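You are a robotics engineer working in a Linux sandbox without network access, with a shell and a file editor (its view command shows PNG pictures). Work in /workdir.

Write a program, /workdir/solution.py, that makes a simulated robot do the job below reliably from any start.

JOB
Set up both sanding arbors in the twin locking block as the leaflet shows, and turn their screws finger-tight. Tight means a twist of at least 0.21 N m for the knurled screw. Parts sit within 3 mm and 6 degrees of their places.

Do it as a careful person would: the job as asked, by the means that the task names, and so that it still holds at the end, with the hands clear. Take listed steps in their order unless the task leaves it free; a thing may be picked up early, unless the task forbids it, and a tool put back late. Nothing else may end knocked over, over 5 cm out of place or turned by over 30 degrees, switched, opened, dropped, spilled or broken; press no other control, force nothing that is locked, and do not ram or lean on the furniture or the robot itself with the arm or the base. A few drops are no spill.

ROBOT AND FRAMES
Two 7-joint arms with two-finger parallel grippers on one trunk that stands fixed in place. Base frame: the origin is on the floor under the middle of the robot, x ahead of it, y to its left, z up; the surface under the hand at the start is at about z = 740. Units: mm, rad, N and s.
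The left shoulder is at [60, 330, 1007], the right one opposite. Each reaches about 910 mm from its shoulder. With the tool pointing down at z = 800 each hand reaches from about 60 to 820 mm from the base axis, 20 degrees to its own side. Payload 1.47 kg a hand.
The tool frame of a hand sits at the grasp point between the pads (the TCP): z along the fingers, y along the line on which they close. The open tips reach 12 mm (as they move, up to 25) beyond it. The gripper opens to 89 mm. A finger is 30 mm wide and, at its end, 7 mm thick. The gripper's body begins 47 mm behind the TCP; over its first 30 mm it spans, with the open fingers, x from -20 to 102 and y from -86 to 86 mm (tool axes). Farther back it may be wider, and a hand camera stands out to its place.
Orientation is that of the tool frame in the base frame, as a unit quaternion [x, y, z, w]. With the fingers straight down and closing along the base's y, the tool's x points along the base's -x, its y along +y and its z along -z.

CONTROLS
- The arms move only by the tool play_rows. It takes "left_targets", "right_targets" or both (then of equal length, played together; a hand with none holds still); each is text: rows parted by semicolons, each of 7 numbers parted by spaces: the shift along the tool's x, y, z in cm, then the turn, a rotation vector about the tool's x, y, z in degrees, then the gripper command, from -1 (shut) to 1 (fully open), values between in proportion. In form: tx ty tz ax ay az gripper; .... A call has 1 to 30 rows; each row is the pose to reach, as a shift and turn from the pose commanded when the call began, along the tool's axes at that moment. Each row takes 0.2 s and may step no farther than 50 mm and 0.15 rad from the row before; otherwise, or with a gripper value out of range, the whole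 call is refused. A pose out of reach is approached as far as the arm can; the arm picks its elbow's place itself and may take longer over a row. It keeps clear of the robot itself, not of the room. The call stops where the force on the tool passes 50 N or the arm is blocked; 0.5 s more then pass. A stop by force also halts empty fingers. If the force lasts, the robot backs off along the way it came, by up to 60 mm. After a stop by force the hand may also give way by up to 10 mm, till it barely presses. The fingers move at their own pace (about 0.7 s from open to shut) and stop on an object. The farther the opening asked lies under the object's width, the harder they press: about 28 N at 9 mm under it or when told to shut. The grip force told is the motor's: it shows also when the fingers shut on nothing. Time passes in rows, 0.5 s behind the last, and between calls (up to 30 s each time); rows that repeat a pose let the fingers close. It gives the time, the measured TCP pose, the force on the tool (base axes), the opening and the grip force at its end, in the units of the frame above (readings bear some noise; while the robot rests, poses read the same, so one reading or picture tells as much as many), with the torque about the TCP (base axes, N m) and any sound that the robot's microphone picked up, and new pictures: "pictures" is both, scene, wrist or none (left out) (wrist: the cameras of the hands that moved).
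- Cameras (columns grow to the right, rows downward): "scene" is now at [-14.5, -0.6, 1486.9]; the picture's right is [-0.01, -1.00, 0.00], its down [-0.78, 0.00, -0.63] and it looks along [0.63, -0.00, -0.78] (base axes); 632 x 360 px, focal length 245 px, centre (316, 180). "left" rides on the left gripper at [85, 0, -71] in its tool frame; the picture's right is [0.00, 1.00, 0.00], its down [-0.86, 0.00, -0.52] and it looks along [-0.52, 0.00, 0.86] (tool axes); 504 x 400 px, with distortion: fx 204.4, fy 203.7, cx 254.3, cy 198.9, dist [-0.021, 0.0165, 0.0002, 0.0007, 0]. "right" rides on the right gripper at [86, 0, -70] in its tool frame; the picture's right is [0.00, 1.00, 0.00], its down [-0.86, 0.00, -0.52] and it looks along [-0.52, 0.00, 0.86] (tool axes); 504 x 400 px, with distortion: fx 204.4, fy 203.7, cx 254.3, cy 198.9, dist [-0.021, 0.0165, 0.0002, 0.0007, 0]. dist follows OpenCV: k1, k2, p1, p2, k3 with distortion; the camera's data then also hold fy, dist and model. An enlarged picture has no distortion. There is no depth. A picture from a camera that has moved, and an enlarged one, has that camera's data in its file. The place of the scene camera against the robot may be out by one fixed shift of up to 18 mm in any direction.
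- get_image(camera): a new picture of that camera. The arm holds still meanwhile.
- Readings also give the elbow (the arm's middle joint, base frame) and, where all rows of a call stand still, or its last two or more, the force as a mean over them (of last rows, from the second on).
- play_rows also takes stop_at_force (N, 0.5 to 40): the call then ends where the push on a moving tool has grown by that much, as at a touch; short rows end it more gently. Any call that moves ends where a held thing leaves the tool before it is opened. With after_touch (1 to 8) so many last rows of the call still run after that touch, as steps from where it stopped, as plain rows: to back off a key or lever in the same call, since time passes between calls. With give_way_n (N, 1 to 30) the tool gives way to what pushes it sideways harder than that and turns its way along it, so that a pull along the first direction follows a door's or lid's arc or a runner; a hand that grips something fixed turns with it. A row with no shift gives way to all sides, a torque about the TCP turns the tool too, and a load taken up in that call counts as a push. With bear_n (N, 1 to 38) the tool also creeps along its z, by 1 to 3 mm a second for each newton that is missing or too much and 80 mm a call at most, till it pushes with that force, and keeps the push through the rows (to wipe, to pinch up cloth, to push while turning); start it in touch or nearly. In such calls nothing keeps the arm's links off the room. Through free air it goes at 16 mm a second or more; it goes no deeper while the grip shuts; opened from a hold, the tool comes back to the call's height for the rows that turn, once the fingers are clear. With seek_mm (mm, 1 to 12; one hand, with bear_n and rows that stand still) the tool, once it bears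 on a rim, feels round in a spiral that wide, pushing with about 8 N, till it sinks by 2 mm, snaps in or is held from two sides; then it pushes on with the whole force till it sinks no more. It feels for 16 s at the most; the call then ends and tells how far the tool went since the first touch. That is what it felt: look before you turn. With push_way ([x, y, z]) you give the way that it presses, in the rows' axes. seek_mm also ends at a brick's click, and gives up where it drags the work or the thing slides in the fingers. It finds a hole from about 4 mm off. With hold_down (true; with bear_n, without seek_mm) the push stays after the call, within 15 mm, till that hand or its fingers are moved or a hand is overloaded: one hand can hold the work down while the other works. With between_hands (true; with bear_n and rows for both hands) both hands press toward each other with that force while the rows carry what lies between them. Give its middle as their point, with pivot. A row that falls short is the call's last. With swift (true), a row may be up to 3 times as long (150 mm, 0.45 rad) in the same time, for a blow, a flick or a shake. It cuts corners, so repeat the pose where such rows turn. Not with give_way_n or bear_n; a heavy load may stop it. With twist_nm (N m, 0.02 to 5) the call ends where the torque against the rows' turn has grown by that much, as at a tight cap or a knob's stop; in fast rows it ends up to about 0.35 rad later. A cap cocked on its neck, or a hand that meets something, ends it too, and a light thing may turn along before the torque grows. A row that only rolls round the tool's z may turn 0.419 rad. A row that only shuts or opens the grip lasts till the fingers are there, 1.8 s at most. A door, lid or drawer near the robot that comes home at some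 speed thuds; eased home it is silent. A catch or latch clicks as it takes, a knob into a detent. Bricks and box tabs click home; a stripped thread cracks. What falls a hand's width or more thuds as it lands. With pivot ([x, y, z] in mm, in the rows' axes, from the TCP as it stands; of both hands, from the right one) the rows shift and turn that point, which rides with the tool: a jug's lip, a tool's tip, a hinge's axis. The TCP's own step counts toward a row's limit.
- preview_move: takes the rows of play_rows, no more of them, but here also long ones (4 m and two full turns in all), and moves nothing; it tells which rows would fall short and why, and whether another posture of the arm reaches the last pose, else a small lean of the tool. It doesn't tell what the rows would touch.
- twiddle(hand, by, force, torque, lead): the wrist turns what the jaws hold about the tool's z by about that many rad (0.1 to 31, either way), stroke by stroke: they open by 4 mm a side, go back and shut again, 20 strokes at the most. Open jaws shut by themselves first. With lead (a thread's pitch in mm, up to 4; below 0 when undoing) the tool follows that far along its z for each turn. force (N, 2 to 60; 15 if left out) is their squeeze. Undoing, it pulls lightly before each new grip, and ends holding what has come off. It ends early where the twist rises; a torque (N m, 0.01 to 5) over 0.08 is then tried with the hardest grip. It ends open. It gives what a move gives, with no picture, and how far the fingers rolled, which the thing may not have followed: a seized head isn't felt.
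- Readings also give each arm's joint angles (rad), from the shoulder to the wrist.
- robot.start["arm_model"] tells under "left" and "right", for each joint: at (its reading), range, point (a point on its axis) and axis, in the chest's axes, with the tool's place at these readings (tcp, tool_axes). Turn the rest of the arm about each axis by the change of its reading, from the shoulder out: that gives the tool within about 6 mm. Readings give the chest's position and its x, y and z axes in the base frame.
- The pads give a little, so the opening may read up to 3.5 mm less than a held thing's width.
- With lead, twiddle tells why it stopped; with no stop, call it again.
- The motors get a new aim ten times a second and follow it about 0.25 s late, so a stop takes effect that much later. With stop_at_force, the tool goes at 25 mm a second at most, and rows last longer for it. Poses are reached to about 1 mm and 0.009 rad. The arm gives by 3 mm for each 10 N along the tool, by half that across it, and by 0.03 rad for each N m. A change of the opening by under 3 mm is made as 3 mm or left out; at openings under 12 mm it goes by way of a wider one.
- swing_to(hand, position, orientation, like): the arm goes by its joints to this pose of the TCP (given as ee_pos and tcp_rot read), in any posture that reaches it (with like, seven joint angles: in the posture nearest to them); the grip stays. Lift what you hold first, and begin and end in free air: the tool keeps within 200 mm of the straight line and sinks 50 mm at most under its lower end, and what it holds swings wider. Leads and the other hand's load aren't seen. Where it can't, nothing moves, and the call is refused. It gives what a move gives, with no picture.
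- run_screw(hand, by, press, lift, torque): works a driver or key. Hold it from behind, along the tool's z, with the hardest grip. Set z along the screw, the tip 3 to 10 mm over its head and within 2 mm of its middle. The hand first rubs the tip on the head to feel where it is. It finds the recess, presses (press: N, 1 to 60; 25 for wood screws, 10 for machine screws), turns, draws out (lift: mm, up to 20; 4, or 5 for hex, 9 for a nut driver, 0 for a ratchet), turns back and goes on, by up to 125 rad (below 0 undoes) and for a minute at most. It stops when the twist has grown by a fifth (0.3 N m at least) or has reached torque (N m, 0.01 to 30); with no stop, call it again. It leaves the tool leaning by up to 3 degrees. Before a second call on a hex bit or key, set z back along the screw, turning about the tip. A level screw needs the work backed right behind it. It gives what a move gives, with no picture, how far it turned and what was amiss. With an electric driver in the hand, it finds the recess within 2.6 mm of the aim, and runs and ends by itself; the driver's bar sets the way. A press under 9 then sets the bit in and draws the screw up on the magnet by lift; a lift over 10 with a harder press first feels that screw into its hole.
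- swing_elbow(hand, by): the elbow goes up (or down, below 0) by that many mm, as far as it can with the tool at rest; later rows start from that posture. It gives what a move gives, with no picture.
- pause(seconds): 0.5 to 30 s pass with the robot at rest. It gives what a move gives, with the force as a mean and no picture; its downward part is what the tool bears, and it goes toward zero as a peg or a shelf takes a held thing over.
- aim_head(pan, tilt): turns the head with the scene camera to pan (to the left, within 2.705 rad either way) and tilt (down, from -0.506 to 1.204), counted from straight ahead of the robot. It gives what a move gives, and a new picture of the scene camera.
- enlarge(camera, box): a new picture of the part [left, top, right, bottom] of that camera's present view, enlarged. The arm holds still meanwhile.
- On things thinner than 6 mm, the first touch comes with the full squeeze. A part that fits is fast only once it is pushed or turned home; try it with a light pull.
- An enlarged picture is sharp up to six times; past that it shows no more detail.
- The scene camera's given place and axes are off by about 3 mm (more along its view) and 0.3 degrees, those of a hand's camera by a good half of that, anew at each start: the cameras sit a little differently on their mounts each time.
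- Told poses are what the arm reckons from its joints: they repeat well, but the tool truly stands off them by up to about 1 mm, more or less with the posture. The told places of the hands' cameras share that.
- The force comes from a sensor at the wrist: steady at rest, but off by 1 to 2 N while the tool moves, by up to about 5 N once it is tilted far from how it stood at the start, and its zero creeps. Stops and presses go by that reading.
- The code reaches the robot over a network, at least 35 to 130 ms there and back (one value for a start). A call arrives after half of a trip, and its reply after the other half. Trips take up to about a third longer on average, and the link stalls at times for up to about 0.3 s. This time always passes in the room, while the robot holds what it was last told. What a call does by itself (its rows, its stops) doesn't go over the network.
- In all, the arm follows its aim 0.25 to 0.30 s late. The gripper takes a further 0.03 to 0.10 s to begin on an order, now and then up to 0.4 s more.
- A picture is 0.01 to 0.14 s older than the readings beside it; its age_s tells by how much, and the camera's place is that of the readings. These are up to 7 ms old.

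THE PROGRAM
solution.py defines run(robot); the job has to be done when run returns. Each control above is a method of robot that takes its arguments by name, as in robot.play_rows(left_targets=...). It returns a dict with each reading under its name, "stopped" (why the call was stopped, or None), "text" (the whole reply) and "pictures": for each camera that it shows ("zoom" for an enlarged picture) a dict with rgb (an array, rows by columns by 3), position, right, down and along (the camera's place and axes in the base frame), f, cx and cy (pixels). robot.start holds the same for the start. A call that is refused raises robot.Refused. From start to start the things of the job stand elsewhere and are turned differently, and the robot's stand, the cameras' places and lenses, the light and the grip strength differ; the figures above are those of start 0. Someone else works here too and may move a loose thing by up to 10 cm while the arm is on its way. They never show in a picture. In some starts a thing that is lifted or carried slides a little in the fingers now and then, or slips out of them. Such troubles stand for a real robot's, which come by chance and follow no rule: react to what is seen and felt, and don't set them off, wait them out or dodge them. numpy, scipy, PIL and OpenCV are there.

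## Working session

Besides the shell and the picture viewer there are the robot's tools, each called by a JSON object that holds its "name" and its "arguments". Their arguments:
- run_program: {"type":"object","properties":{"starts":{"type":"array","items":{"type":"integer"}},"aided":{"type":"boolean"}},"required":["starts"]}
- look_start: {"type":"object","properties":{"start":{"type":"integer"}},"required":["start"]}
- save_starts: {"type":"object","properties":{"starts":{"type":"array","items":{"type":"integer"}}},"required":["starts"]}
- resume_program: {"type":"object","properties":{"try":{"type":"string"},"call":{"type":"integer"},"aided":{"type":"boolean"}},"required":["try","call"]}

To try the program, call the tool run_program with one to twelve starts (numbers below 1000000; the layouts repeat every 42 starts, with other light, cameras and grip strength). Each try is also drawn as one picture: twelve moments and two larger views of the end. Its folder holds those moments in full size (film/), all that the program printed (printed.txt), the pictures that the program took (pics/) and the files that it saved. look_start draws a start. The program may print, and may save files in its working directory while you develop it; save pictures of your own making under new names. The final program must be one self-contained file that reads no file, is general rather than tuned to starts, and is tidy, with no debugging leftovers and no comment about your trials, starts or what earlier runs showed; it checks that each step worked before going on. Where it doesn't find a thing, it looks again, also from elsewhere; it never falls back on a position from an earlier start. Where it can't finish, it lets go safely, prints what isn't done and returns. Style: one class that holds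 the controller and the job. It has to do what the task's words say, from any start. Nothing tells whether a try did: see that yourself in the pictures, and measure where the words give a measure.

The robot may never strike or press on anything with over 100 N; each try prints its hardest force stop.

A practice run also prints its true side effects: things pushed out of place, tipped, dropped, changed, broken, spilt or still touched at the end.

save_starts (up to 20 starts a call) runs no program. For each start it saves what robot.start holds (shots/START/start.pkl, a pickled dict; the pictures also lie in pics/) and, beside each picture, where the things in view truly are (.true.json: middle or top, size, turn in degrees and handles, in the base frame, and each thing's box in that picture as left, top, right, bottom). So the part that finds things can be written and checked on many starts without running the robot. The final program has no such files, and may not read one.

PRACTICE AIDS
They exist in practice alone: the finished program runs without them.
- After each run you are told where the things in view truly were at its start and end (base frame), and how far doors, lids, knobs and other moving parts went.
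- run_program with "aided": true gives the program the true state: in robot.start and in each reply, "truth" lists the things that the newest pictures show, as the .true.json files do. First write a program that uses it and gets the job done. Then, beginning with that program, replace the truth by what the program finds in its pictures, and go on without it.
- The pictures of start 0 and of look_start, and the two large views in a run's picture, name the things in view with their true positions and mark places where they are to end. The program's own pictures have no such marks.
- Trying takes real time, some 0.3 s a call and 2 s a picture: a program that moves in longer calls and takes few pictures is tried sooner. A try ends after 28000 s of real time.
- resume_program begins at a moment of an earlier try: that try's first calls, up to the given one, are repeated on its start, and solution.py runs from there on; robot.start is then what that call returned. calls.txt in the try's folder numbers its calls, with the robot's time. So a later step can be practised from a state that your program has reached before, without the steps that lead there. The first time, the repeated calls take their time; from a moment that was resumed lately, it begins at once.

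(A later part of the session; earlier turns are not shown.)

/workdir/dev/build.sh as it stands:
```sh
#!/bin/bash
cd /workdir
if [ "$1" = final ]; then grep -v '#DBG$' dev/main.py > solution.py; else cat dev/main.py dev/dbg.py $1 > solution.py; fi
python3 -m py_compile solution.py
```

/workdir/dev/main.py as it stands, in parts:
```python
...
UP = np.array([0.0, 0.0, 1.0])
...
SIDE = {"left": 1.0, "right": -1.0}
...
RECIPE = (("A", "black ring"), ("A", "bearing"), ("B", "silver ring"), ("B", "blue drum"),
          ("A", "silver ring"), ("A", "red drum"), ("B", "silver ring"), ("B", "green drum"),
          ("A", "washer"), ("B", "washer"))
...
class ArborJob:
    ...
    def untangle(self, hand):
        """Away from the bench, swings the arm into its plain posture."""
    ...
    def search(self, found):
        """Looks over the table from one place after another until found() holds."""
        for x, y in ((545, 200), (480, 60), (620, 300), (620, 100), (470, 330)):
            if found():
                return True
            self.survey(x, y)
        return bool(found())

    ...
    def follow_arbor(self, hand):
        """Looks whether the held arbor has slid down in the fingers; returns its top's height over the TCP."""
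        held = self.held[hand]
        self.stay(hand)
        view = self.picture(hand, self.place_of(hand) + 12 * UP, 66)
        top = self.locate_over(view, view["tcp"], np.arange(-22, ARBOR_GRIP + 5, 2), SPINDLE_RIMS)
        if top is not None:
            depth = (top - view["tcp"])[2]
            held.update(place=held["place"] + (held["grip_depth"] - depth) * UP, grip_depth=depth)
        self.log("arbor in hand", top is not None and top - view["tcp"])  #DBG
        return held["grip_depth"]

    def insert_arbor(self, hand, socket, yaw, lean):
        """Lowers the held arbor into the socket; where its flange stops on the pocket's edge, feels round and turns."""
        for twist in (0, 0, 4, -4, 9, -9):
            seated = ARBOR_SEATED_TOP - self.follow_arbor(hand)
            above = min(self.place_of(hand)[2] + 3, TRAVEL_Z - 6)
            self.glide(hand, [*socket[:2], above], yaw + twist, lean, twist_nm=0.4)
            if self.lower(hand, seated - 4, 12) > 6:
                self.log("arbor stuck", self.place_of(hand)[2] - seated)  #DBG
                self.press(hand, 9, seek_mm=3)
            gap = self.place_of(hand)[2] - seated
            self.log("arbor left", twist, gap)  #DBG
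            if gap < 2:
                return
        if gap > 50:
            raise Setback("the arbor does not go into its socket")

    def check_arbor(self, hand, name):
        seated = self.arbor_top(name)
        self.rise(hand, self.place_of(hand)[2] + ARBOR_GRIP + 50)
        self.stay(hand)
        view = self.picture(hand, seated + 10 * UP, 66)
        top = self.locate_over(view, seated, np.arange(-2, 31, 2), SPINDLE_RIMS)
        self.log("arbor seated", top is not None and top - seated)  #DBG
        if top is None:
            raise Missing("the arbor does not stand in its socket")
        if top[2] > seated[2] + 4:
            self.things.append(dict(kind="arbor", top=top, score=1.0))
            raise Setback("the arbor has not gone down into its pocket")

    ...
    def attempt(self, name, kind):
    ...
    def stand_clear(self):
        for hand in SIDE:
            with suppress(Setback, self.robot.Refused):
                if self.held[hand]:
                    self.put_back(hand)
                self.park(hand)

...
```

{"name": "run_program", "arguments": {"starts": [51,44,45,46,53,60,13,12]}}

```text
start 51: the program ran to its end; ended at 142 s after 89 calls; force stops 0; side effects: none; picture: runs/026_start51/film.png
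truly, at the start (base frame, mm): long arbor middle [501.0, 274.0, 835.0], turned -104.0 degrees; black distance ring middle [489.0, -82.0, 747.0], turned 102.0 degrees; guide bearing middle [447.0, 148.0, 746.0], turned 105.0 degrees; silver distance ring middle [571.0, -198.0, 744.0], turned 95.0 degrees; red sanding drum middle [420.0, -300.0, 750.0], turned 82.0 degrees; cup washer middle [518.0, 110.0, 745.0], turned 87.0 degrees; long arbor middle [588.0, 252.0, 835.0], turned -79.0 degrees; silver distance ring middle [450.0, 48.0, 744.0], turned 95.0 degrees; blue sanding drum middle [443.0, -210.0, 750.0], turned 77.0 degrees; silver distance ring middle [404.0, -63.0, 744.0], turned 93.0 degrees; green polishing drum middle [540.0, -318.0, 749.0], turned 106.0 degrees; cup washer middle [485.0, -17.0, 745.0], turned 76.0 degrees; knurled screw middle [702.0, -276.0, 764.0], turned 84.0 degrees; knurled screw middle [696.0, -336.0, 764.0], turned 84.0 degrees; arbor stand middle [544.0, 263.0, 780.0], turned -104.0 degrees; screw stand middle [699.0, -306.0, 753.0], turned -96.0 degrees
truly, at the end (base frame, mm): long arbor middle [597.0, 49.0, 843.0], turned -90.0 degrees; black distance ring middle [489.0, -82.0, 747.0], turned 102.0 degrees; guide bearing middle [447.0, 148.0, 746.0], turned 105.0 degrees; silver distance ring middle [571.0, -198.0, 744.0], turned 95.0 degrees; red sanding drum middle [420.0, -300.0, 750.0], turned 82.0 degrees; cup washer middle [518.0, 110.0, 745.0], turned 87.0 degrees; long arbor middle [598.0, -83.0, 843.0], turned -89.0 degrees; silver distance ring middle [450.0, 48.0, 744.0], turned 95.0 degrees; blue sanding drum middle [443.0, -210.0, 750.0], turned 77.0 degrees; silver distance ring middle [404.0, -63.0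, 744.0], turned 93.0 degrees; green polishing drum middle [540.0, -318.0, 749.0], turned 106.0 degrees; cup washer middle [485.0, -17.0, 745.0], turned 76.0 degrees; knurled screw middle [702.0, -276.0, 764.0], turned 84.0 degrees; knurled screw middle [696.0, -336.0, 764.0], turned 84.0 degrees; brown mailer left inner wall middle [348.0, -524.0, 741.0], turned to 0.0 degrees (shut 90.0, open 0.0); left sprung finger middle [537.0, 620.0, 849.0], turned to -0.0 degrees (shut 0.0, open 16.0)
truly, parts that move: left sprung finger turns from 0 (shut) to 16 (open) degrees: -0 at the start, -0 to -0 on the way, -0 at the end; brown mailer left inner wall turns from 90 (shut) to 0 (open) degrees: 0 at the start, 0 to 0 on the way, 0 at the end; brown mailer left wall top turns from 90 (shut) to 0 (open) degrees: 0 at the start, 0 to 0 on the way, 0 at the end

start 44: the program ran to its end; ended at 141 s after 89 calls; force stops 0; side effects: none; picture: runs/026_start44/film.png
truly, at the start (base frame, mm): long arbor middle [436.0, 242.0, 835.0], turned -84.0 degrees; black distance ring middle [510.0, -71.0, 747.0], turned 78.0 degrees; guide bearing middle [436.0, 104.0, 746.0], turned 105.0 degrees; silver distance ring middle [494.0, -143.0, 744.0], turned 96.0 degrees; red sanding drum middle [446.0, -325.0, 750.0], turned 118.0 degrees; cup washer middle [520.0, 127.0, 745.0], turned 126.0 degrees; long arbor middle [525.0, 252.0, 835.0], turned -59.0 degrees; silver distance ring middle [418.0, 22.0, 744.0], turned 118.0 degrees; blue sanding drum middle [428.0, -221.0, 750.0], turned 81.0 degrees; silver distance ring middle [419.0, -117.0, 744.0], turned 107.0 degrees; green polishing drum middle [545.0, -281.0, 749.0], turned 84.0 degrees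; cup washer middle [485.0, 34.0, 745.0], turned 89.0 degrees; knurled screw middle [625.0, -253.0, 764.0], turned 88.0 degrees; knurled screw middle [623.0, -313.0, 764.0], turned 88.0 degrees; arbor stand middle [480.0, 247.0, 780.0], turned -84.0 degrees; screw stand middle [624.0, -283.0, 753.0], turned -92.0 degrees
truly, at the end (base frame, mm): long arbor middle [598.0, 49.0, 843.0], turned -89.0 degrees; black distance ring middle [510.0, -71.0, 747.0], turned 78.0 degrees; guide bearing middle [436.0, 104.0, 746.0], turned 105.0 degrees; silver distance ring middle [494.0, -143.0, 744.0], turned 96.0 degrees; red sanding drum middle [446.0, -325.0, 750.0], turned 118.0 degrees; cup washer middle [520.0, 127.0, 745.0], turned 126.0 degrees; long arbor middle [599.0, -83.0, 843.0], turned -90.0 degrees; silver distance ring middle [418.0, 22.0, 744.0], turned 118.0 degrees; blue sanding drum middle [428.0, -221.0, 750.0], turned 81.0 degrees; silver distance ring middle [419.0, -117.0, 744.0], turned 107.0 degrees; green polishing drum middle [545.0, -281.0, 749.0], turned 84.0 degrees; cup washer middle [485.0, 34.0, 745.0], turned 89.0 degrees; knurled screw middle [625.0, -253.0, 764.0], turned 88.0 degrees; knurled screw middle [623.0, -313.0, 764.0], turned 88.0 degrees; arbor stand middle [480.0, 247.0, 780.0], turned -84.0 degrees; brown mailer left inner wall middle [348.0, -524.0, 741.0], turned to 0.0 degrees (shut 90.0, open 0.0)
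truly, parts that move: brown mailer left inner wall turns from 90 (shut) to 0 (open) degrees: 0 at the start, 0 to 0 on the way, 0 at the end; left sprung finger turns from 0 (shut) to 16 (open) degrees: -0 at the start, -0 to -0 on the way, -0 at the end

start 45: the program ran to its end; ended at 161 s after 89 calls; force stops 0; side effects: none; picture: runs/026_start45/film.png
truly, at the start (base frame, mm): long arbor middle [470.0, 241.0, 835.0], turned -91.0 degrees; black distance ring middle [500.0, -76.0, 747.0], turned 114.0 degrees; guide bearing middle [443.0, 109.0, 746.0], turned 103.0 degrees; silver distance ring middle [543.0, -190.0, 744.0], turned 95.0 degrees; red sanding drum middle [448.0, -292.0, 750.0], turned 88.0 degrees; cup washer middle [619.0, 155.0, 745.0], turned 110.0 degrees; long arbor middle [560.0, 239.0, 835.0], turned -66.0 degrees; silver distance ring middle [409.0, 30.0, 744.0], turned 105.0 degrees; blue sanding drum middle [424.0, -138.0, 750.0], turned 92.0 degrees; silver distance ring middle [402.0, -70.0, 744.0], turned 89.0 degrees; green polishing drum middle [541.0, -285.0, 749.0], turned 108.0 degrees; cup washer middle [498.0, 31.0, 745.0], turned 60.0 degrees; knurled screw middle [642.0, -198.0, 764.0], turned 79.0 degrees; knurled screw middle [630.0, -257.0, 764.0], turned 79.0 degrees; arbor stand middle [515.0, 240.0, 780.0], turned -91.0 degrees; screw stand middle [636.0, -227.0, 753.0], turned -101.0 degrees
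truly, at the end (base frame, mm): long arbor middle [597.0, 49.0, 843.0], turned -90.0 degrees; black distance ring middle [500.0, -76.0, 747.0], turned 114.0 degrees; guide bearing middle [443.0, 109.0, 746.0], turned 103.0 degrees; silver distance ring middle [543.0, -190.0, 744.0], turned 95.0 degrees; red sanding drum middle [448.0, -292.0, 750.0], turned 88.0 degrees; cup washer middle [619.0, 155.0, 745.0], turned 110.0 degrees; long arbor middle [598.0, -82.0, 843.0], turned -90.0 degrees; silver distance ring middle [409.0, 30.0, 744.0], turned 105.0 degrees; blue sanding drum middle [424.0, -138.0, 750.0], turned 92.0 degrees; silver distance ring middle [402.0, -70.0, 744.0], turned 89.0 degrees; green polishing drum middle [541.0, -285.0, 749.0], turned 108.0 degrees; cup washer middle [498.0, 31.0, 745.0], turned 60.0 degrees; knurled screw middle [642.0, -198.0, 764.0], turned 79.0 degrees; knurled screw middle [630.0, -257.0, 764.0], turned 79.0 degrees; brown mailer left inner wall middle [348.0, -524.0, 741.0], turned to 0.0 degrees (shut 90.0, open 0.0); left sprung finger middle [537.0, 620.0, 849.0], turned to -0.0 degrees (shut 0.0, open 16.0)
truly, parts that move: left sprung finger turns from 0 (shut) to 16 (open) degrees: -0 at the start, -0 to -0 on the way, -0 at the end; brown mailer left inner wall turns from 90 (shut) to 0 (open) degrees: 0 at the start, 0 to 0 on the way, 0 at the end

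start 46: the program ran to its end; ended at 151 s after 96 calls; force stops 0; side effects: none; picture: runs/026_start46/film.png
truly, at the start (base frame, mm): long arbor middle [499.0, 245.0, 835.0], turned -78.0 degrees; black distance ring middle [491.0, -82.0, 747.0], turned 108.0 degrees; guide bearing middle [437.0, 145.0, 746.0], turned 87.0 degrees; silver distance ring middle [496.0, -158.0, 744.0], turned 68.0 degrees; red sanding drum middle [438.0, -320.0, 750.0], turned 59.0 degrees; cup washer middle [512.0, 106.0, 745.0], turned 57.0 degrees; long arbor middle [587.0, 263.0, 835.0], turned -53.0 degrees; silver distance ring middle [437.0, 37.0, 744.0], turned 62.0 degrees; blue sanding drum middle [424.0, -178.0, 750.0], turned 101.0 degrees; silver distance ring middle [418.0, -33.0, 744.0], turned 110.0 degrees; green polishing drum middle [571.0, -324.0, 749.0], turned 80.0 degrees; cup washer middle [498.0, -12.0, 745.0], turned 99.0 degrees; knurled screw middle [593.0, -189.0, 764.0], turned 90.0 degrees; knurled screw middle [593.0, -249.0, 764.0], turned 90.0 degrees; arbor stand middle [543.0, 254.0, 780.0], turned -78.0 degrees; screw stand middle [593.0, -219.0, 753.0], turned -90.0 degrees
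truly, at the end (base frame, mm): long arbor middle [598.0, 49.0, 843.0], turned -89.0 degrees; black distance ring middle [491.0, -82.0, 747.0], turned 108.0 degrees; guide bearing middle [437.0, 145.0, 746.0], turned 87.0 degrees; silver distance ring middle [496.0, -158.0, 744.0], turned 68.0 degrees; red sanding drum middle [438.0, -320.0, 750.0], turned 59.0 degrees; cup washer middle [512.0, 106.0, 745.0], turned 57.0 degrees; long arbor middle [598.0, -83.0, 843.0], turned -89.0 degrees; silver distance ring middle [437.0, 37.0, 744.0], turned 62.0 degrees; blue sanding drum middle [424.0, -178.0, 750.0], turned 101.0 degrees; silver distance ring middle [418.0, -33.0, 744.0], turned 110.0 degrees; green polishing drum middle [571.0, -324.0, 749.0], turned 80.0 degrees; cup washer middle [498.0, -12.0, 745.0], turned 99.0 degrees; knurled screw middle [593.0, -189.0, 764.0], turned 90.0 degrees; knurled screw middle [593.0, -249.0, 764.0], turned 90.0 degrees; brown mailer left inner wall middle [348.0, -524.0, 741.0], turned to 0.0 degrees (shut 90.0, open 0.0); left sprung finger middle [537.0, 620.0, 849.0], turned to -0.0 degrees (shut 0.0, open 16.0)
truly, parts that move: left sprung finger turns from 0 (shut) to 16 (open) degrees: -0 at the start, -0 to -0 on the way, -0 at the end; brown mailer left inner wall turns from 90 (shut) to 0 (open) degrees: 0 at the start, 0 to 0 on the way, 0 at the end; brown mailer left wall top turns from 90 (shut) to 0 (open) degrees: 0 at the start, 0 to 0 on the way, 0 at the end

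start 53: the program ran to its end; ended at 157 s after 93 calls; force stops 0; side effects: none; picture: runs/026_start53/film.png
truly, at the start (base frame, mm): long arbor middle [487.0, 287.0, 835.0], turned -128.0 degrees; black distance ring middle [502.0, -42.0, 747.0], turned 95.0 degrees; guide bearing middle [449.0, 120.0, 746.0], turned 86.0 degrees; silver distance ring middle [500.0, -148.0, 744.0], turned 75.0 degrees; red sanding drum middle [428.0, -317.0, 750.0], turned 75.0 degrees; cup washer middle [510.0, 84.0, 745.0], turned 99.0 degrees; long arbor middle [558.0, 232.0, 835.0], turned -103.0 degrees; silver distance ring middle [432.0, 43.0, 744.0], turned 75.0 degrees; blue sanding drum middle [412.0, -170.0, 750.0], turned 92.0 degrees; silver distance ring middle [418.0, -51.0, 744.0], turned 90.0 degrees; green polishing drum middle [544.0, -302.0, 749.0], turned 112.0 degrees; cup washer middle [509.0, 18.0, 745.0], turned 76.0 degrees; knurled screw middle [640.0, -198.0, 764.0], turned 125.0 degrees; knurled screw middle [674.0, -247.0, 764.0], turned 125.0 degrees; arbor stand middle [523.0, 259.0, 780.0], turned -128.0 degrees
truly, at the end (base frame, mm): long arbor middle [598.0, 49.0, 843.0], turned -90.0 degrees; black distance ring middle [502.0, -42.0, 747.0], turned 95.0 degrees; guide bearing middle [449.0, 120.0, 746.0], turned 86.0 degrees; silver distance ring middle [500.0, -148.0, 744.0], turned 75.0 degrees; red sanding drum middle [428.0, -317.0, 750.0], turned 75.0 degrees; cup washer middle [510.0, 84.0, 745.0], turned 99.0 degrees; long arbor middle [598.0, -83.0, 843.0], turned -88.0 degrees; silver distance ring middle [432.0, 43.0, 744.0], turned 75.0 degrees; blue sanding drum middle [412.0, -170.0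, 750.0], turned 92.0 degrees; silver distance ring middle [418.0, -51.0, 744.0], turned 90.0 degrees; green polishing drum middle [544.0, -302.0, 749.0], turned 112.0 degrees; cup washer middle [509.0, 18.0, 745.0], turned 76.0 degrees; knurled screw middle [640.0, -198.0, 764.0], turned 125.0 degrees; knurled screw middle [674.0, -247.0, 764.0], turned 125.0 degrees; brown mailer left inner wall middle [348.0, -524.0, 741.0], turned to 0.0 degrees (shut 90.0, open 0.0); left sprung finger middle [537.0, 620.0, 849.0], turned to -0.0 degrees (shut 0.0, open 16.0)
truly, parts that move: left sprung finger turns from 0 (shut) to 16 (open) degrees: -0 at the start, -0 to -0 on the way, -0 at the end; brown mailer left inner wall turns from 90 (shut) to 0 (open) degrees: 0 at the start, 0 to 0 on the way, 0 at the end; brown mailer left wall top turns from 90 (shut) to 0 (open) degrees: 0 at the start, 0 to 0 on the way, 0 at the end

start 60: the program ran to its end; ended at 142 s after 83 calls; force stops 0; side effects: none; picture: runs/026_start60/film.png
truly, at the start (base frame, mm): long arbor middle [498.0, 213.0, 835.0], turned -81.0 degrees; black distance ring middle [569.0, -138.0, 747.0], turned 88.0 degrees; guide bearing middle [495.0, 86.0, 746.0], turned 112.0 degrees; silver distance ring middle [499.0, -167.0, 744.0], turned 103.0 degrees; red sanding drum middle [524.0, -389.0, 750.0], turned 90.0 degrees; cup washer middle [605.0, 106.0, 745.0], turned 89.0 degrees; long arbor middle [587.0, 228.0, 835.0], turned -56.0 degrees; silver distance ring middle [467.0, -11.0, 744.0], turned 117.0 degrees; blue sanding drum middle [482.0, -245.0, 750.0], turned 103.0 degrees; silver distance ring middle [558.0, 4.0, 744.0], turned 76.0 degrees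; green polishing drum middle [588.0, -263.0, 749.0], turned 99.0 degrees; cup washer middle [553.0, -67.0, 745.0], turned 124.0 degrees; knurled screw middle [711.0, -278.0, 764.0], turned 94.0 degrees; knurled screw middle [714.0, -338.0, 764.0], turned 94.0 degrees; arbor stand middle [542.0, 220.0, 780.0], turned -81.0 degrees
truly, at the end (base frame, mm): long arbor middle [648.0, -1.0, 843.0], turned -87.0 degrees; black distance ring middle [569.0, -138.0, 747.0], turned 88.0 degrees; guide bearing middle [495.0, 86.0, 746.0], turned 112.0 degrees; silver distance ring middle [499.0, -167.0, 744.0], turned 103.0 degrees; red sanding drum middle [524.0, -389.0, 750.0], turned 90.0 degrees; cup washer middle [605.0, 106.0, 745.0], turned 89.0 degrees; long arbor middle [647.0, -133.0, 843.0], turned -90.0 degrees; silver distance ring middle [467.0, -11.0, 744.0], turned 117.0 degrees; blue sanding drum middle [482.0, -245.0, 750.0], turned 103.0 degrees; silver distance ring middle [558.0, 4.0, 744.0], turned 76.0 degrees; green polishing drum middle [588.0, -263.0, 749.0], turned 99.0 degrees; cup washer middle [553.0, -67.0, 745.0], turned 124.0 degrees; knurled screw middle [711.0, -278.0, 764.0], turned 94.0 degrees; knurled screw middle [714.0, -338.0, 764.0], turned 94.0 degrees; left sprung finger middle [587.0, 570.0, 849.0], turned to -0.0 degrees (shut 0.0, open 16.0); brown mailer left inner wall middle [398.0, -574.0, 741.0], turned to 0.0 degrees (shut 90.0, open 0.0)
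truly, parts that move: left sprung finger turns from 0 (shut) to 16 (open) degrees: -0 at the start, -0 to -0 on the way, -0 at the end; right sprung finger turns from 0 (shut) to 16 (open) degrees: -0 at the start, -0 to -0 on the way, -0 at the end; brown mailer left inner wall turns from 90 (shut) to 0 (open) degrees: 0 at the start, 0 to 0 on the way, 0 at the end

start 13: the program ran to its end; ended at 150 s after 93 calls; force stops 0; side effects: none; picture: runs/026_start13/film.png
truly, at the start (base frame, mm): long arbor middle [513.0, 280.0, 835.0], turned -69.0 degrees; black distance ring middle [514.0, -40.0, 747.0], turned 101.0 degrees; guide bearing middle [442.0, 106.0, 746.0], turned 66.0 degrees; silver distance ring middle [507.0, -112.0, 744.0], turned 71.0 degrees; red sanding drum middle [449.0, -290.0, 750.0], turned 75.0 degrees; cup washer middle [608.0, 152.0, 745.0], turned 101.0 degrees; long arbor middle [597.0, 312.0, 835.0], turned -44.0 degrees; silver distance ring middle [425.0, 33.0, 744.0], turned 99.0 degrees; blue sanding drum middle [422.0, -181.0, 750.0], turned 84.0 degrees; silver distance ring middle [442.0, -87.0, 744.0], turned 85.0 degrees; green polishing drum middle [612.0, -211.0, 749.0], turned 95.0 degrees; cup washer middle [490.0, 39.0, 745.0], turned 84.0 degrees; knurled screw middle [610.0, -284.0, 764.0], turned 92.0 degrees; knurled screw middle [613.0, -343.0, 764.0], turned 92.0 degrees; arbor stand middle [555.0, 296.0, 780.0], turned -69.0 degrees; screw stand middle [611.0, -314.0, 753.0], turned -88.0 degrees
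truly, at the end (base frame, mm): long arbor middle [598.0, -83.0, 843.0], turned -91.0 degrees; black distance ring middle [514.0, -40.0, 747.0], turned 101.0 degrees; guide bearing middle [442.0, 106.0, 746.0], turned 66.0 degrees; silver distance ring middle [507.0, -112.0, 744.0], turned 71.0 degrees; red sanding drum middle [449.0, -290.0, 750.0], turned 75.0 degrees; cup washer middle [608.0, 152.0, 745.0], turned 101.0 degrees; long arbor middle [598.0, 49.0, 843.0], turned -90.0 degrees; silver distance ring middle [425.0, 33.0, 744.0], turned 99.0 degrees; blue sanding drum middle [422.0, -181.0, 750.0], turned 84.0 degrees; silver distance ring middle [442.0, -87.0, 744.0], turned 85.0 degrees; green polishing drum middle [612.0, -211.0, 749.0], turned 95.0 degrees; cup washer middle [490.0, 39.0, 745.0], turned 84.0 degrees; knurled screw middle [610.0, -284.0, 764.0], turned 92.0 degrees; knurled screw middle [613.0, -343.0, 764.0], turned 92.0 degrees; brown mailer left inner wall middle [348.0, -524.0, 741.0], turned to 0.0 degrees (shut 90.0, open 0.0); left sprung finger middle [537.0, 620.0, 849.0], turned to -0.0 degrees (shut 0.0, open 16.0)
truly, parts that move: left sprung finger turns from 0 (shut) to 16 (open) degrees: -0 at the start, -0 to -0 on the way, -0 at the end; brown mailer left inner wall turns from 90 (shut) to 0 (open) degrees: 0 at the start, 0 to 0 on the way, 0 at the end; brown mailer left wall top turns from 90 (shut) to 0 (open) degrees: 0 at the start, 0 to 0 on the way, 0 at the end

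start 12: the program ran to its end; ended at 144 s after 90 calls; force stops 0; side effects: none; picture: runs/026_start12/film.png
truly, at the start (base frame, mm): long arbor middle [501.0, 264.0, 835.0], turned -77.0 degrees; black distance ring middle [497.0, -42.0, 747.0], turned 106.0 degrees; guide bearing middle [476.0, 165.0, 746.0], turned 111.0 degrees; silver distance ring middle [437.0, -102.0, 744.0], turned 78.0 degrees; red sanding drum middle [416.0, -296.0, 750.0], turned 97.0 degrees; cup washer middle [512.0, 91.0, 745.0], turned 70.0 degrees; long arbor middle [589.0, 284.0, 835.0], turned -52.0 degrees; silver distance ring middle [416.0, 63.0, 744.0], turned 78.0 degrees; blue sanding drum middle [428.0, -172.0, 750.0], turned 80.0 degrees; silver distance ring middle [439.0, -28.0, 744.0], turned 89.0 degrees; green polishing drum middle [559.0, -229.0, 749.0], turned 116.0 degrees; cup washer middle [514.0, 20.0, 745.0], turned 87.0 degrees; knurled screw middle [671.0, -286.0, 764.0], turned 127.0 degrees; knurled screw middle [707.0, -334.0, 764.0], turned 127.0 degrees; arbor stand middle [545.0, 274.0, 780.0], turned -77.0 degrees
truly, at the end (base frame, mm): long arbor middle [598.0, -82.0, 843.0], turned -90.0 degrees; black distance ring middle [497.0, -42.0, 747.0], turned 106.0 degrees; guide bearing middle [476.0, 165.0, 746.0], turned 111.0 degrees; silver distance ring middle [437.0, -102.0, 744.0], turned 78.0 degrees; red sanding drum middle [416.0, -296.0, 750.0], turned 97.0 degrees; cup washer middle [512.0, 91.0, 745.0], turned 70.0 degrees; long arbor middle [597.0, 49.0, 843.0], turned -90.0 degrees; silver distance ring middle [416.0, 63.0, 744.0], turned 78.0 degrees; blue sanding drum middle [428.0, -172.0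, 750.0], turned 80.0 degrees; silver distance ring middle [439.0, -28.0, 744.0], turned 89.0 degrees; green polishing drum middle [559.0, -229.0, 749.0], turned 116.0 degrees; cup washer middle [514.0, 20.0, 745.0], turned 87.0 degrees; knurled screw middle [671.0, -286.0, 764.0], turned 127.0 degrees; knurled screw middle [707.0, -334.0, 764.0], turned 127.0 degrees; brown mailer left inner wall middle [348.0, -524.0, 741.0], turned to 0.0 degrees (shut 90.0, open 0.0); left sprung finger middle [537.0, 620.0, 849.0], turned to -0.0 degrees (shut 0.0, open 16.0)
truly, parts that move: left sprung finger turns from 0 (shut) to 16 (open) degrees: -0 at the start, -0 to -0 on the way, -0 at the end; brown mailer left inner wall turns from 90 (shut) to 0 (open) degrees: 0 at the start, 0 to 0 on the way, 0 at the end; brown mailer left wall top turns from 90 (shut) to 0 (open) degrees: 0 at the start, 0 to 0 on the way, 0 at the end
```

```bash
cd /workdir && for d in runs/026_start*; do echo "$(basename $d): $(grep -h 'arbor in hand\|arbor left\|arbor stuck\|SETBACK\|arbor seated' $d/log.txt | sed 's/^\[[0-9]*\] //; s/arbor in hand/H/; s/arbor left/L/; s/arbor stuck/STUCK/; s/arbor seated/S/; s/  */ /g' | tr '\n' ' ' | cut -c1-420)"; done
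```

```text
026_start12: H [-0.05 0.39 27.19] H [-0.04 0.48 27.15] L 0 -0.15 S [ 0.51 0.55 -0.81] H [-1.32 -0.72 27.02] H [-1.35 0.35 26.99] L 0 0.59 S [ 0.09 -0.67 -1.03] 
026_start13: H [-0.08 -0.02 26.5 ] H [-0.19 -0.04 26.54] L 0 1.74 S [-0.54 0.32 1.16] H [-1.02 -0.79 26.56] H [-1.17 0.19 26.53] L 0 1.43 S [-0.05 0.4 0.57] 
026_start44: H [-0.4 0.66 26.1 ] H [-0. 1.25 25.8 ] L 0 0.2 S [ 0.19 0.36 -0.27] H [-1.63 0.2 26.81] H [-1.85 0.51 26.87] L 0 0.77 S [-0.4 0.48 0.32] 
026_start45: H [ 0.34 2.01 25.82] H [ 1.16 1.62 25.84] L 0 0.04 S [0.27 0.89 0.17] H [-0.78 -0.97 26.49] H [-0.15 -1.12 26.22] STUCK 8.12 L 0 0.22 S [-0.09 0.06 -0.17] 
026_start46: H [ 0.44 -1.07 27.12] H [-0.53 -1.52 27.34] L 0 0.54 S [-0.07 -0.31 -0.48] H [-2.35 -0. 27.04] H [-2.41 0.48 27.09] L 0 0.49 S [-0.59 0.09 -0.03] 
026_start51: H [ 0.22 0.84 26.91] H [ 0.34 0.85 26.88] L 0 0.28 S [ 0.89 -0.73 -0.31] H [-0.8 -0.24 27.32] H [-0.96 -0.45 27.38] L 0 0.78 S [-0.05 0.04 -0.35] 
026_start53: H [ 0.89 -0.1 27.42] H [ 0.82 0.33 27.18] STUCK 7.28 L 0 -0.02 S [-0.12 0.38 -0.67] H [-1.12 -1.11 27.17] H [-0.39 -1.73 27.26] STUCK 8.26 L 0 0.46 S [-0.17 0.18 -0.13] 
026_start60: H [-0.42 1.07 26.61] H [ 0.12 1.62 26.19] L 0 -0.01 S [-0.6 0.03 -0.26] H [ 0.43 1.41 26.62] H [ 0.55 0.9 26.89] STUCK 7.49 L 0 0.09 S [ 1.09 -0.93 -0.72] 
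```

```bash
cd /workdir && cat > /tmp/p4.py <<'EOF'

class Probe(ArborJob):
    fakes = [38, 8, 20, 0, 0, 0]
    def descend(self, hand, place, step=5.0):
        self.fake = self.fakes.pop(0)
        return super().descend(hand, place + self.fake * UP, step)
    def grasp(self, hand, *a, **k):
        super().grasp(hand, *a, **k)
        self.held[hand]["place"] = self.held[hand]["place"] - self.fake * UP

def run(robot):
    j = Probe(robot)
    j.to_do = [("B", "arbor"), ("A", "arbor"), *RECIPE, ("A", "screw"), ("B", "screw")]
    for hand in SIDE: j.untangle(hand)
    j.search(lambda: j.sockets)
    for _ in range(2):
        j.attempt(*j.to_do[0]); j.to_do.pop(0)
    j.stand_clear()
EOF
dev/build.sh /tmp/p4.py && echo ok
```

```text
ok
```

{"name": "run_program", "arguments": {"starts": [51,60]}}

```text
start 51: the program ran to its end; ended at 224 s after 137 calls; force stops 0; side effects: none; picture: runs/027_start51/film.png
truly, at the start (base frame, mm): long arbor middle [501.0, 274.0, 835.0], turned -104.0 degrees; black distance ring middle [489.0, -82.0, 747.0], turned 102.0 degrees; guide bearing middle [447.0, 148.0, 746.0], turned 105.0 degrees; silver distance ring middle [571.0, -198.0, 744.0], turned 95.0 degrees; red sanding drum middle [420.0, -300.0, 750.0], turned 82.0 degrees; cup washer middle [518.0, 110.0, 745.0], turned 87.0 degrees; long arbor middle [588.0, 252.0, 835.0], turned -79.0 degrees; silver distance ring middle [450.0, 48.0, 744.0], turned 95.0 degrees; blue sanding drum middle [443.0, -210.0, 750.0], turned 77.0 degrees; silver distance ring middle [404.0, -63.0, 744.0], turned 93.0 degrees; green polishing drum middle [540.0, -318.0, 749.0], turned 106.0 degrees; cup washer middle [485.0, -17.0, 745.0], turned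 76.0 degrees; knurled screw middle [702.0, -276.0, 764.0], turned 84.0 degrees; knurled screw middle [696.0, -336.0, 764.0], turned 84.0 degrees; arbor stand middle [544.0, 263.0, 780.0], turned -104.0 degrees; screw stand middle [699.0, -306.0, 753.0], turned -96.0 degrees
truly, at the end (base frame, mm): long arbor middle [598.0, 49.0, 843.0], turned -90.0 degrees; black distance ring middle [489.0, -82.0, 747.0], turned 102.0 degrees; guide bearing middle [447.0, 148.0, 746.0], turned 105.0 degrees; silver distance ring middle [571.0, -198.0, 744.0], turned 95.0 degrees; red sanding drum middle [420.0, -300.0, 750.0], turned 82.0 degrees; cup washer middle [518.0, 110.0, 745.0], turned 87.0 degrees; long arbor middle [598.0, -83.0, 843.0], turned -89.0 degrees; silver distance ring middle [450.0, 48.0, 744.0], turned 95.0 degrees; blue sanding drum middle [443.0, -210.0, 750.0], turned 77.0 degrees; silver distance ring middle [404.0, -63.0, 744.0], turned 93.0 degrees; green polishing drum middle [540.0, -318.0, 749.0], turned 106.0 degrees; cup washer middle [485.0, -17.0, 745.0], turned 76.0 degrees; knurled screw middle [702.0, -276.0, 764.0], turned 84.0 degrees; knurled screw middle [696.0, -336.0, 764.0], turned 84.0 degrees; brown mailer left inner wall middle [348.0, -524.0, 741.0], turned to 0.0 degrees (shut 90.0, open 0.0); left sprung finger middle [537.0, 620.0, 849.0], turned to -0.0 degrees (shut 0.0, open 16.0)
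truly, parts that move: left sprung finger turns from 0 (shut) to 16 (open) degrees: -0 at the start, -0 to -0 on the way, -0 at the end; brown mailer left inner wall turns from 90 (shut) to 0 (open) degrees: 0 at the start, 0 to 0 on the way, 0 at the end; brown mailer left wall top turns from 90 (shut) to 0 (open) degrees: 0 at the start, 0 to 0 on the way, 0 at the end

start 60: the program ran to its end; ended at 223 s after 132 calls; force stops 0; side effects: none; picture: runs/027_start60/film.png
truly, at the start (base frame, mm): long arbor middle [498.0, 213.0, 835.0], turned -81.0 degrees; black distance ring middle [569.0, -138.0, 747.0], turned 88.0 degrees; guide bearing middle [495.0, 86.0, 746.0], turned 112.0 degrees; silver distance ring middle [499.0, -167.0, 744.0], turned 103.0 degrees; red sanding drum middle [524.0, -389.0, 750.0], turned 90.0 degrees; cup washer middle [605.0, 106.0, 745.0], turned 89.0 degrees; long arbor middle [587.0, 228.0, 835.0], turned -56.0 degrees; silver distance ring middle [467.0, -11.0, 744.0], turned 117.0 degrees; blue sanding drum middle [482.0, -245.0, 750.0], turned 103.0 degrees; silver distance ring middle [558.0, 4.0, 744.0], turned 76.0 degrees; green polishing drum middle [588.0, -263.0, 749.0], turned 99.0 degrees; cup washer middle [553.0, -67.0, 745.0], turned 124.0 degrees; knurled screw middle [711.0, -278.0, 764.0], turned 94.0 degrees; knurled screw middle [714.0, -338.0, 764.0], turned 94.0 degrees; arbor stand middle [542.0, 220.0, 780.0], turned -81.0 degrees
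truly, at the end (base frame, mm): long arbor middle [648.0, -1.0, 843.0], turned -90.0 degrees; black distance ring middle [569.0, -138.0, 747.0], turned 88.0 degrees; guide bearing middle [495.0, 86.0, 746.0], turned 112.0 degrees; silver distance ring middle [499.0, -167.0, 744.0], turned 103.0 degrees; red sanding drum middle [524.0, -389.0, 750.0], turned 90.0 degrees; cup washer middle [605.0, 106.0, 745.0], turned 89.0 degrees; long arbor middle [647.0, -133.0, 843.0], turned -90.0 degrees; silver distance ring middle [467.0, -11.0, 744.0], turned 117.0 degrees; blue sanding drum middle [482.0, -245.0, 750.0], turned 103.0 degrees; silver distance ring middle [558.0, 4.0, 744.0], turned 76.0 degrees; green polishing drum middle [588.0, -263.0, 749.0], turned 99.0 degrees; cup washer middle [553.0, -67.0, 745.0], turned 124.0 degrees; knurled screw middle [711.0, -278.0, 764.0], turned 94.0 degrees; knurled screw middle [714.0, -338.0, 764.0], turned 94.0 degrees; left sprung finger middle [587.0, 570.0, 849.0], turned to -0.0 degrees (shut 0.0, open 16.0); brown mailer left inner wall middle [398.0, -574.0, 741.0], turned to 0.0 degrees (shut 90.0, open 0.0)
truly, parts that move: left sprung finger turns from 0 (shut) to 16 (open) degrees: -0 at the start, -0 to -0 on the way, -0 at the end; right sprung finger turns from 0 (shut) to 16 (open) degrees: -0 at the start, -0 to -0 on the way, -0 at the end; brown mailer left inner wall turns from 90 (shut) to 0 (open) degrees: 0 at the start, 0 to 0 on the way, 0 at the end
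```

```bash
cd /workdir && for d in runs/027_start*; do echo "$(basename $d): $(grep -h 'arbor in hand\|arbor left\|arbor stuck\|SETBACK\|arbor seated\|SOUND' $d/log.txt | sed 's/^\[[0-9]*\] //; s/arbor in hand/H/; s/arbor left/L/; s/arbor stuck/STUCK/; s/arbor seated/S/; s/  */ /g' | tr '\n' ' ' | cut -c1-900)"; done
```

```text
027_start51: H [ 0.1 2.32 -11.02] SETBACK Setback('the arbor hangs too low in the fingers to pass over the block') H [ 0.52 0.4 19.62] H [ 0.6 0.14 19.66] L 0 0.16 S [ 0.94 -0.39 -0.55] H [ 0.13 -0.25 7.7 ] SETBACK Setback('the arbor hangs too low in the fingers to pass over the block') H [-1.02 -0.47 27.17] H [-0.19 -0.61 26.86] L 0 0.46 S [ 0.74 -0.24 -0.52] 
027_start60: H [ -0.43 0.93 -11.15] SETBACK Setback('the arbor hangs too low in the fingers to pass over the block') H [-0.98 1.05 18.93] H [-0.27 1.66 18.57] L 0 -0.13 S [ 0.1 0.01 -0.44] H [0.5 0.95 6.69] SETBACK Setback('the arbor hangs too low in the fingers to pass over the block') H [ 0.45 1.4 26.94] H [ 0.73 0.85 27.22] L 0 0.72 S [-0.18 0.25 -0.98] 
```

```bash
cd /workdir && dev/build.sh
```

```text
(no output)
```

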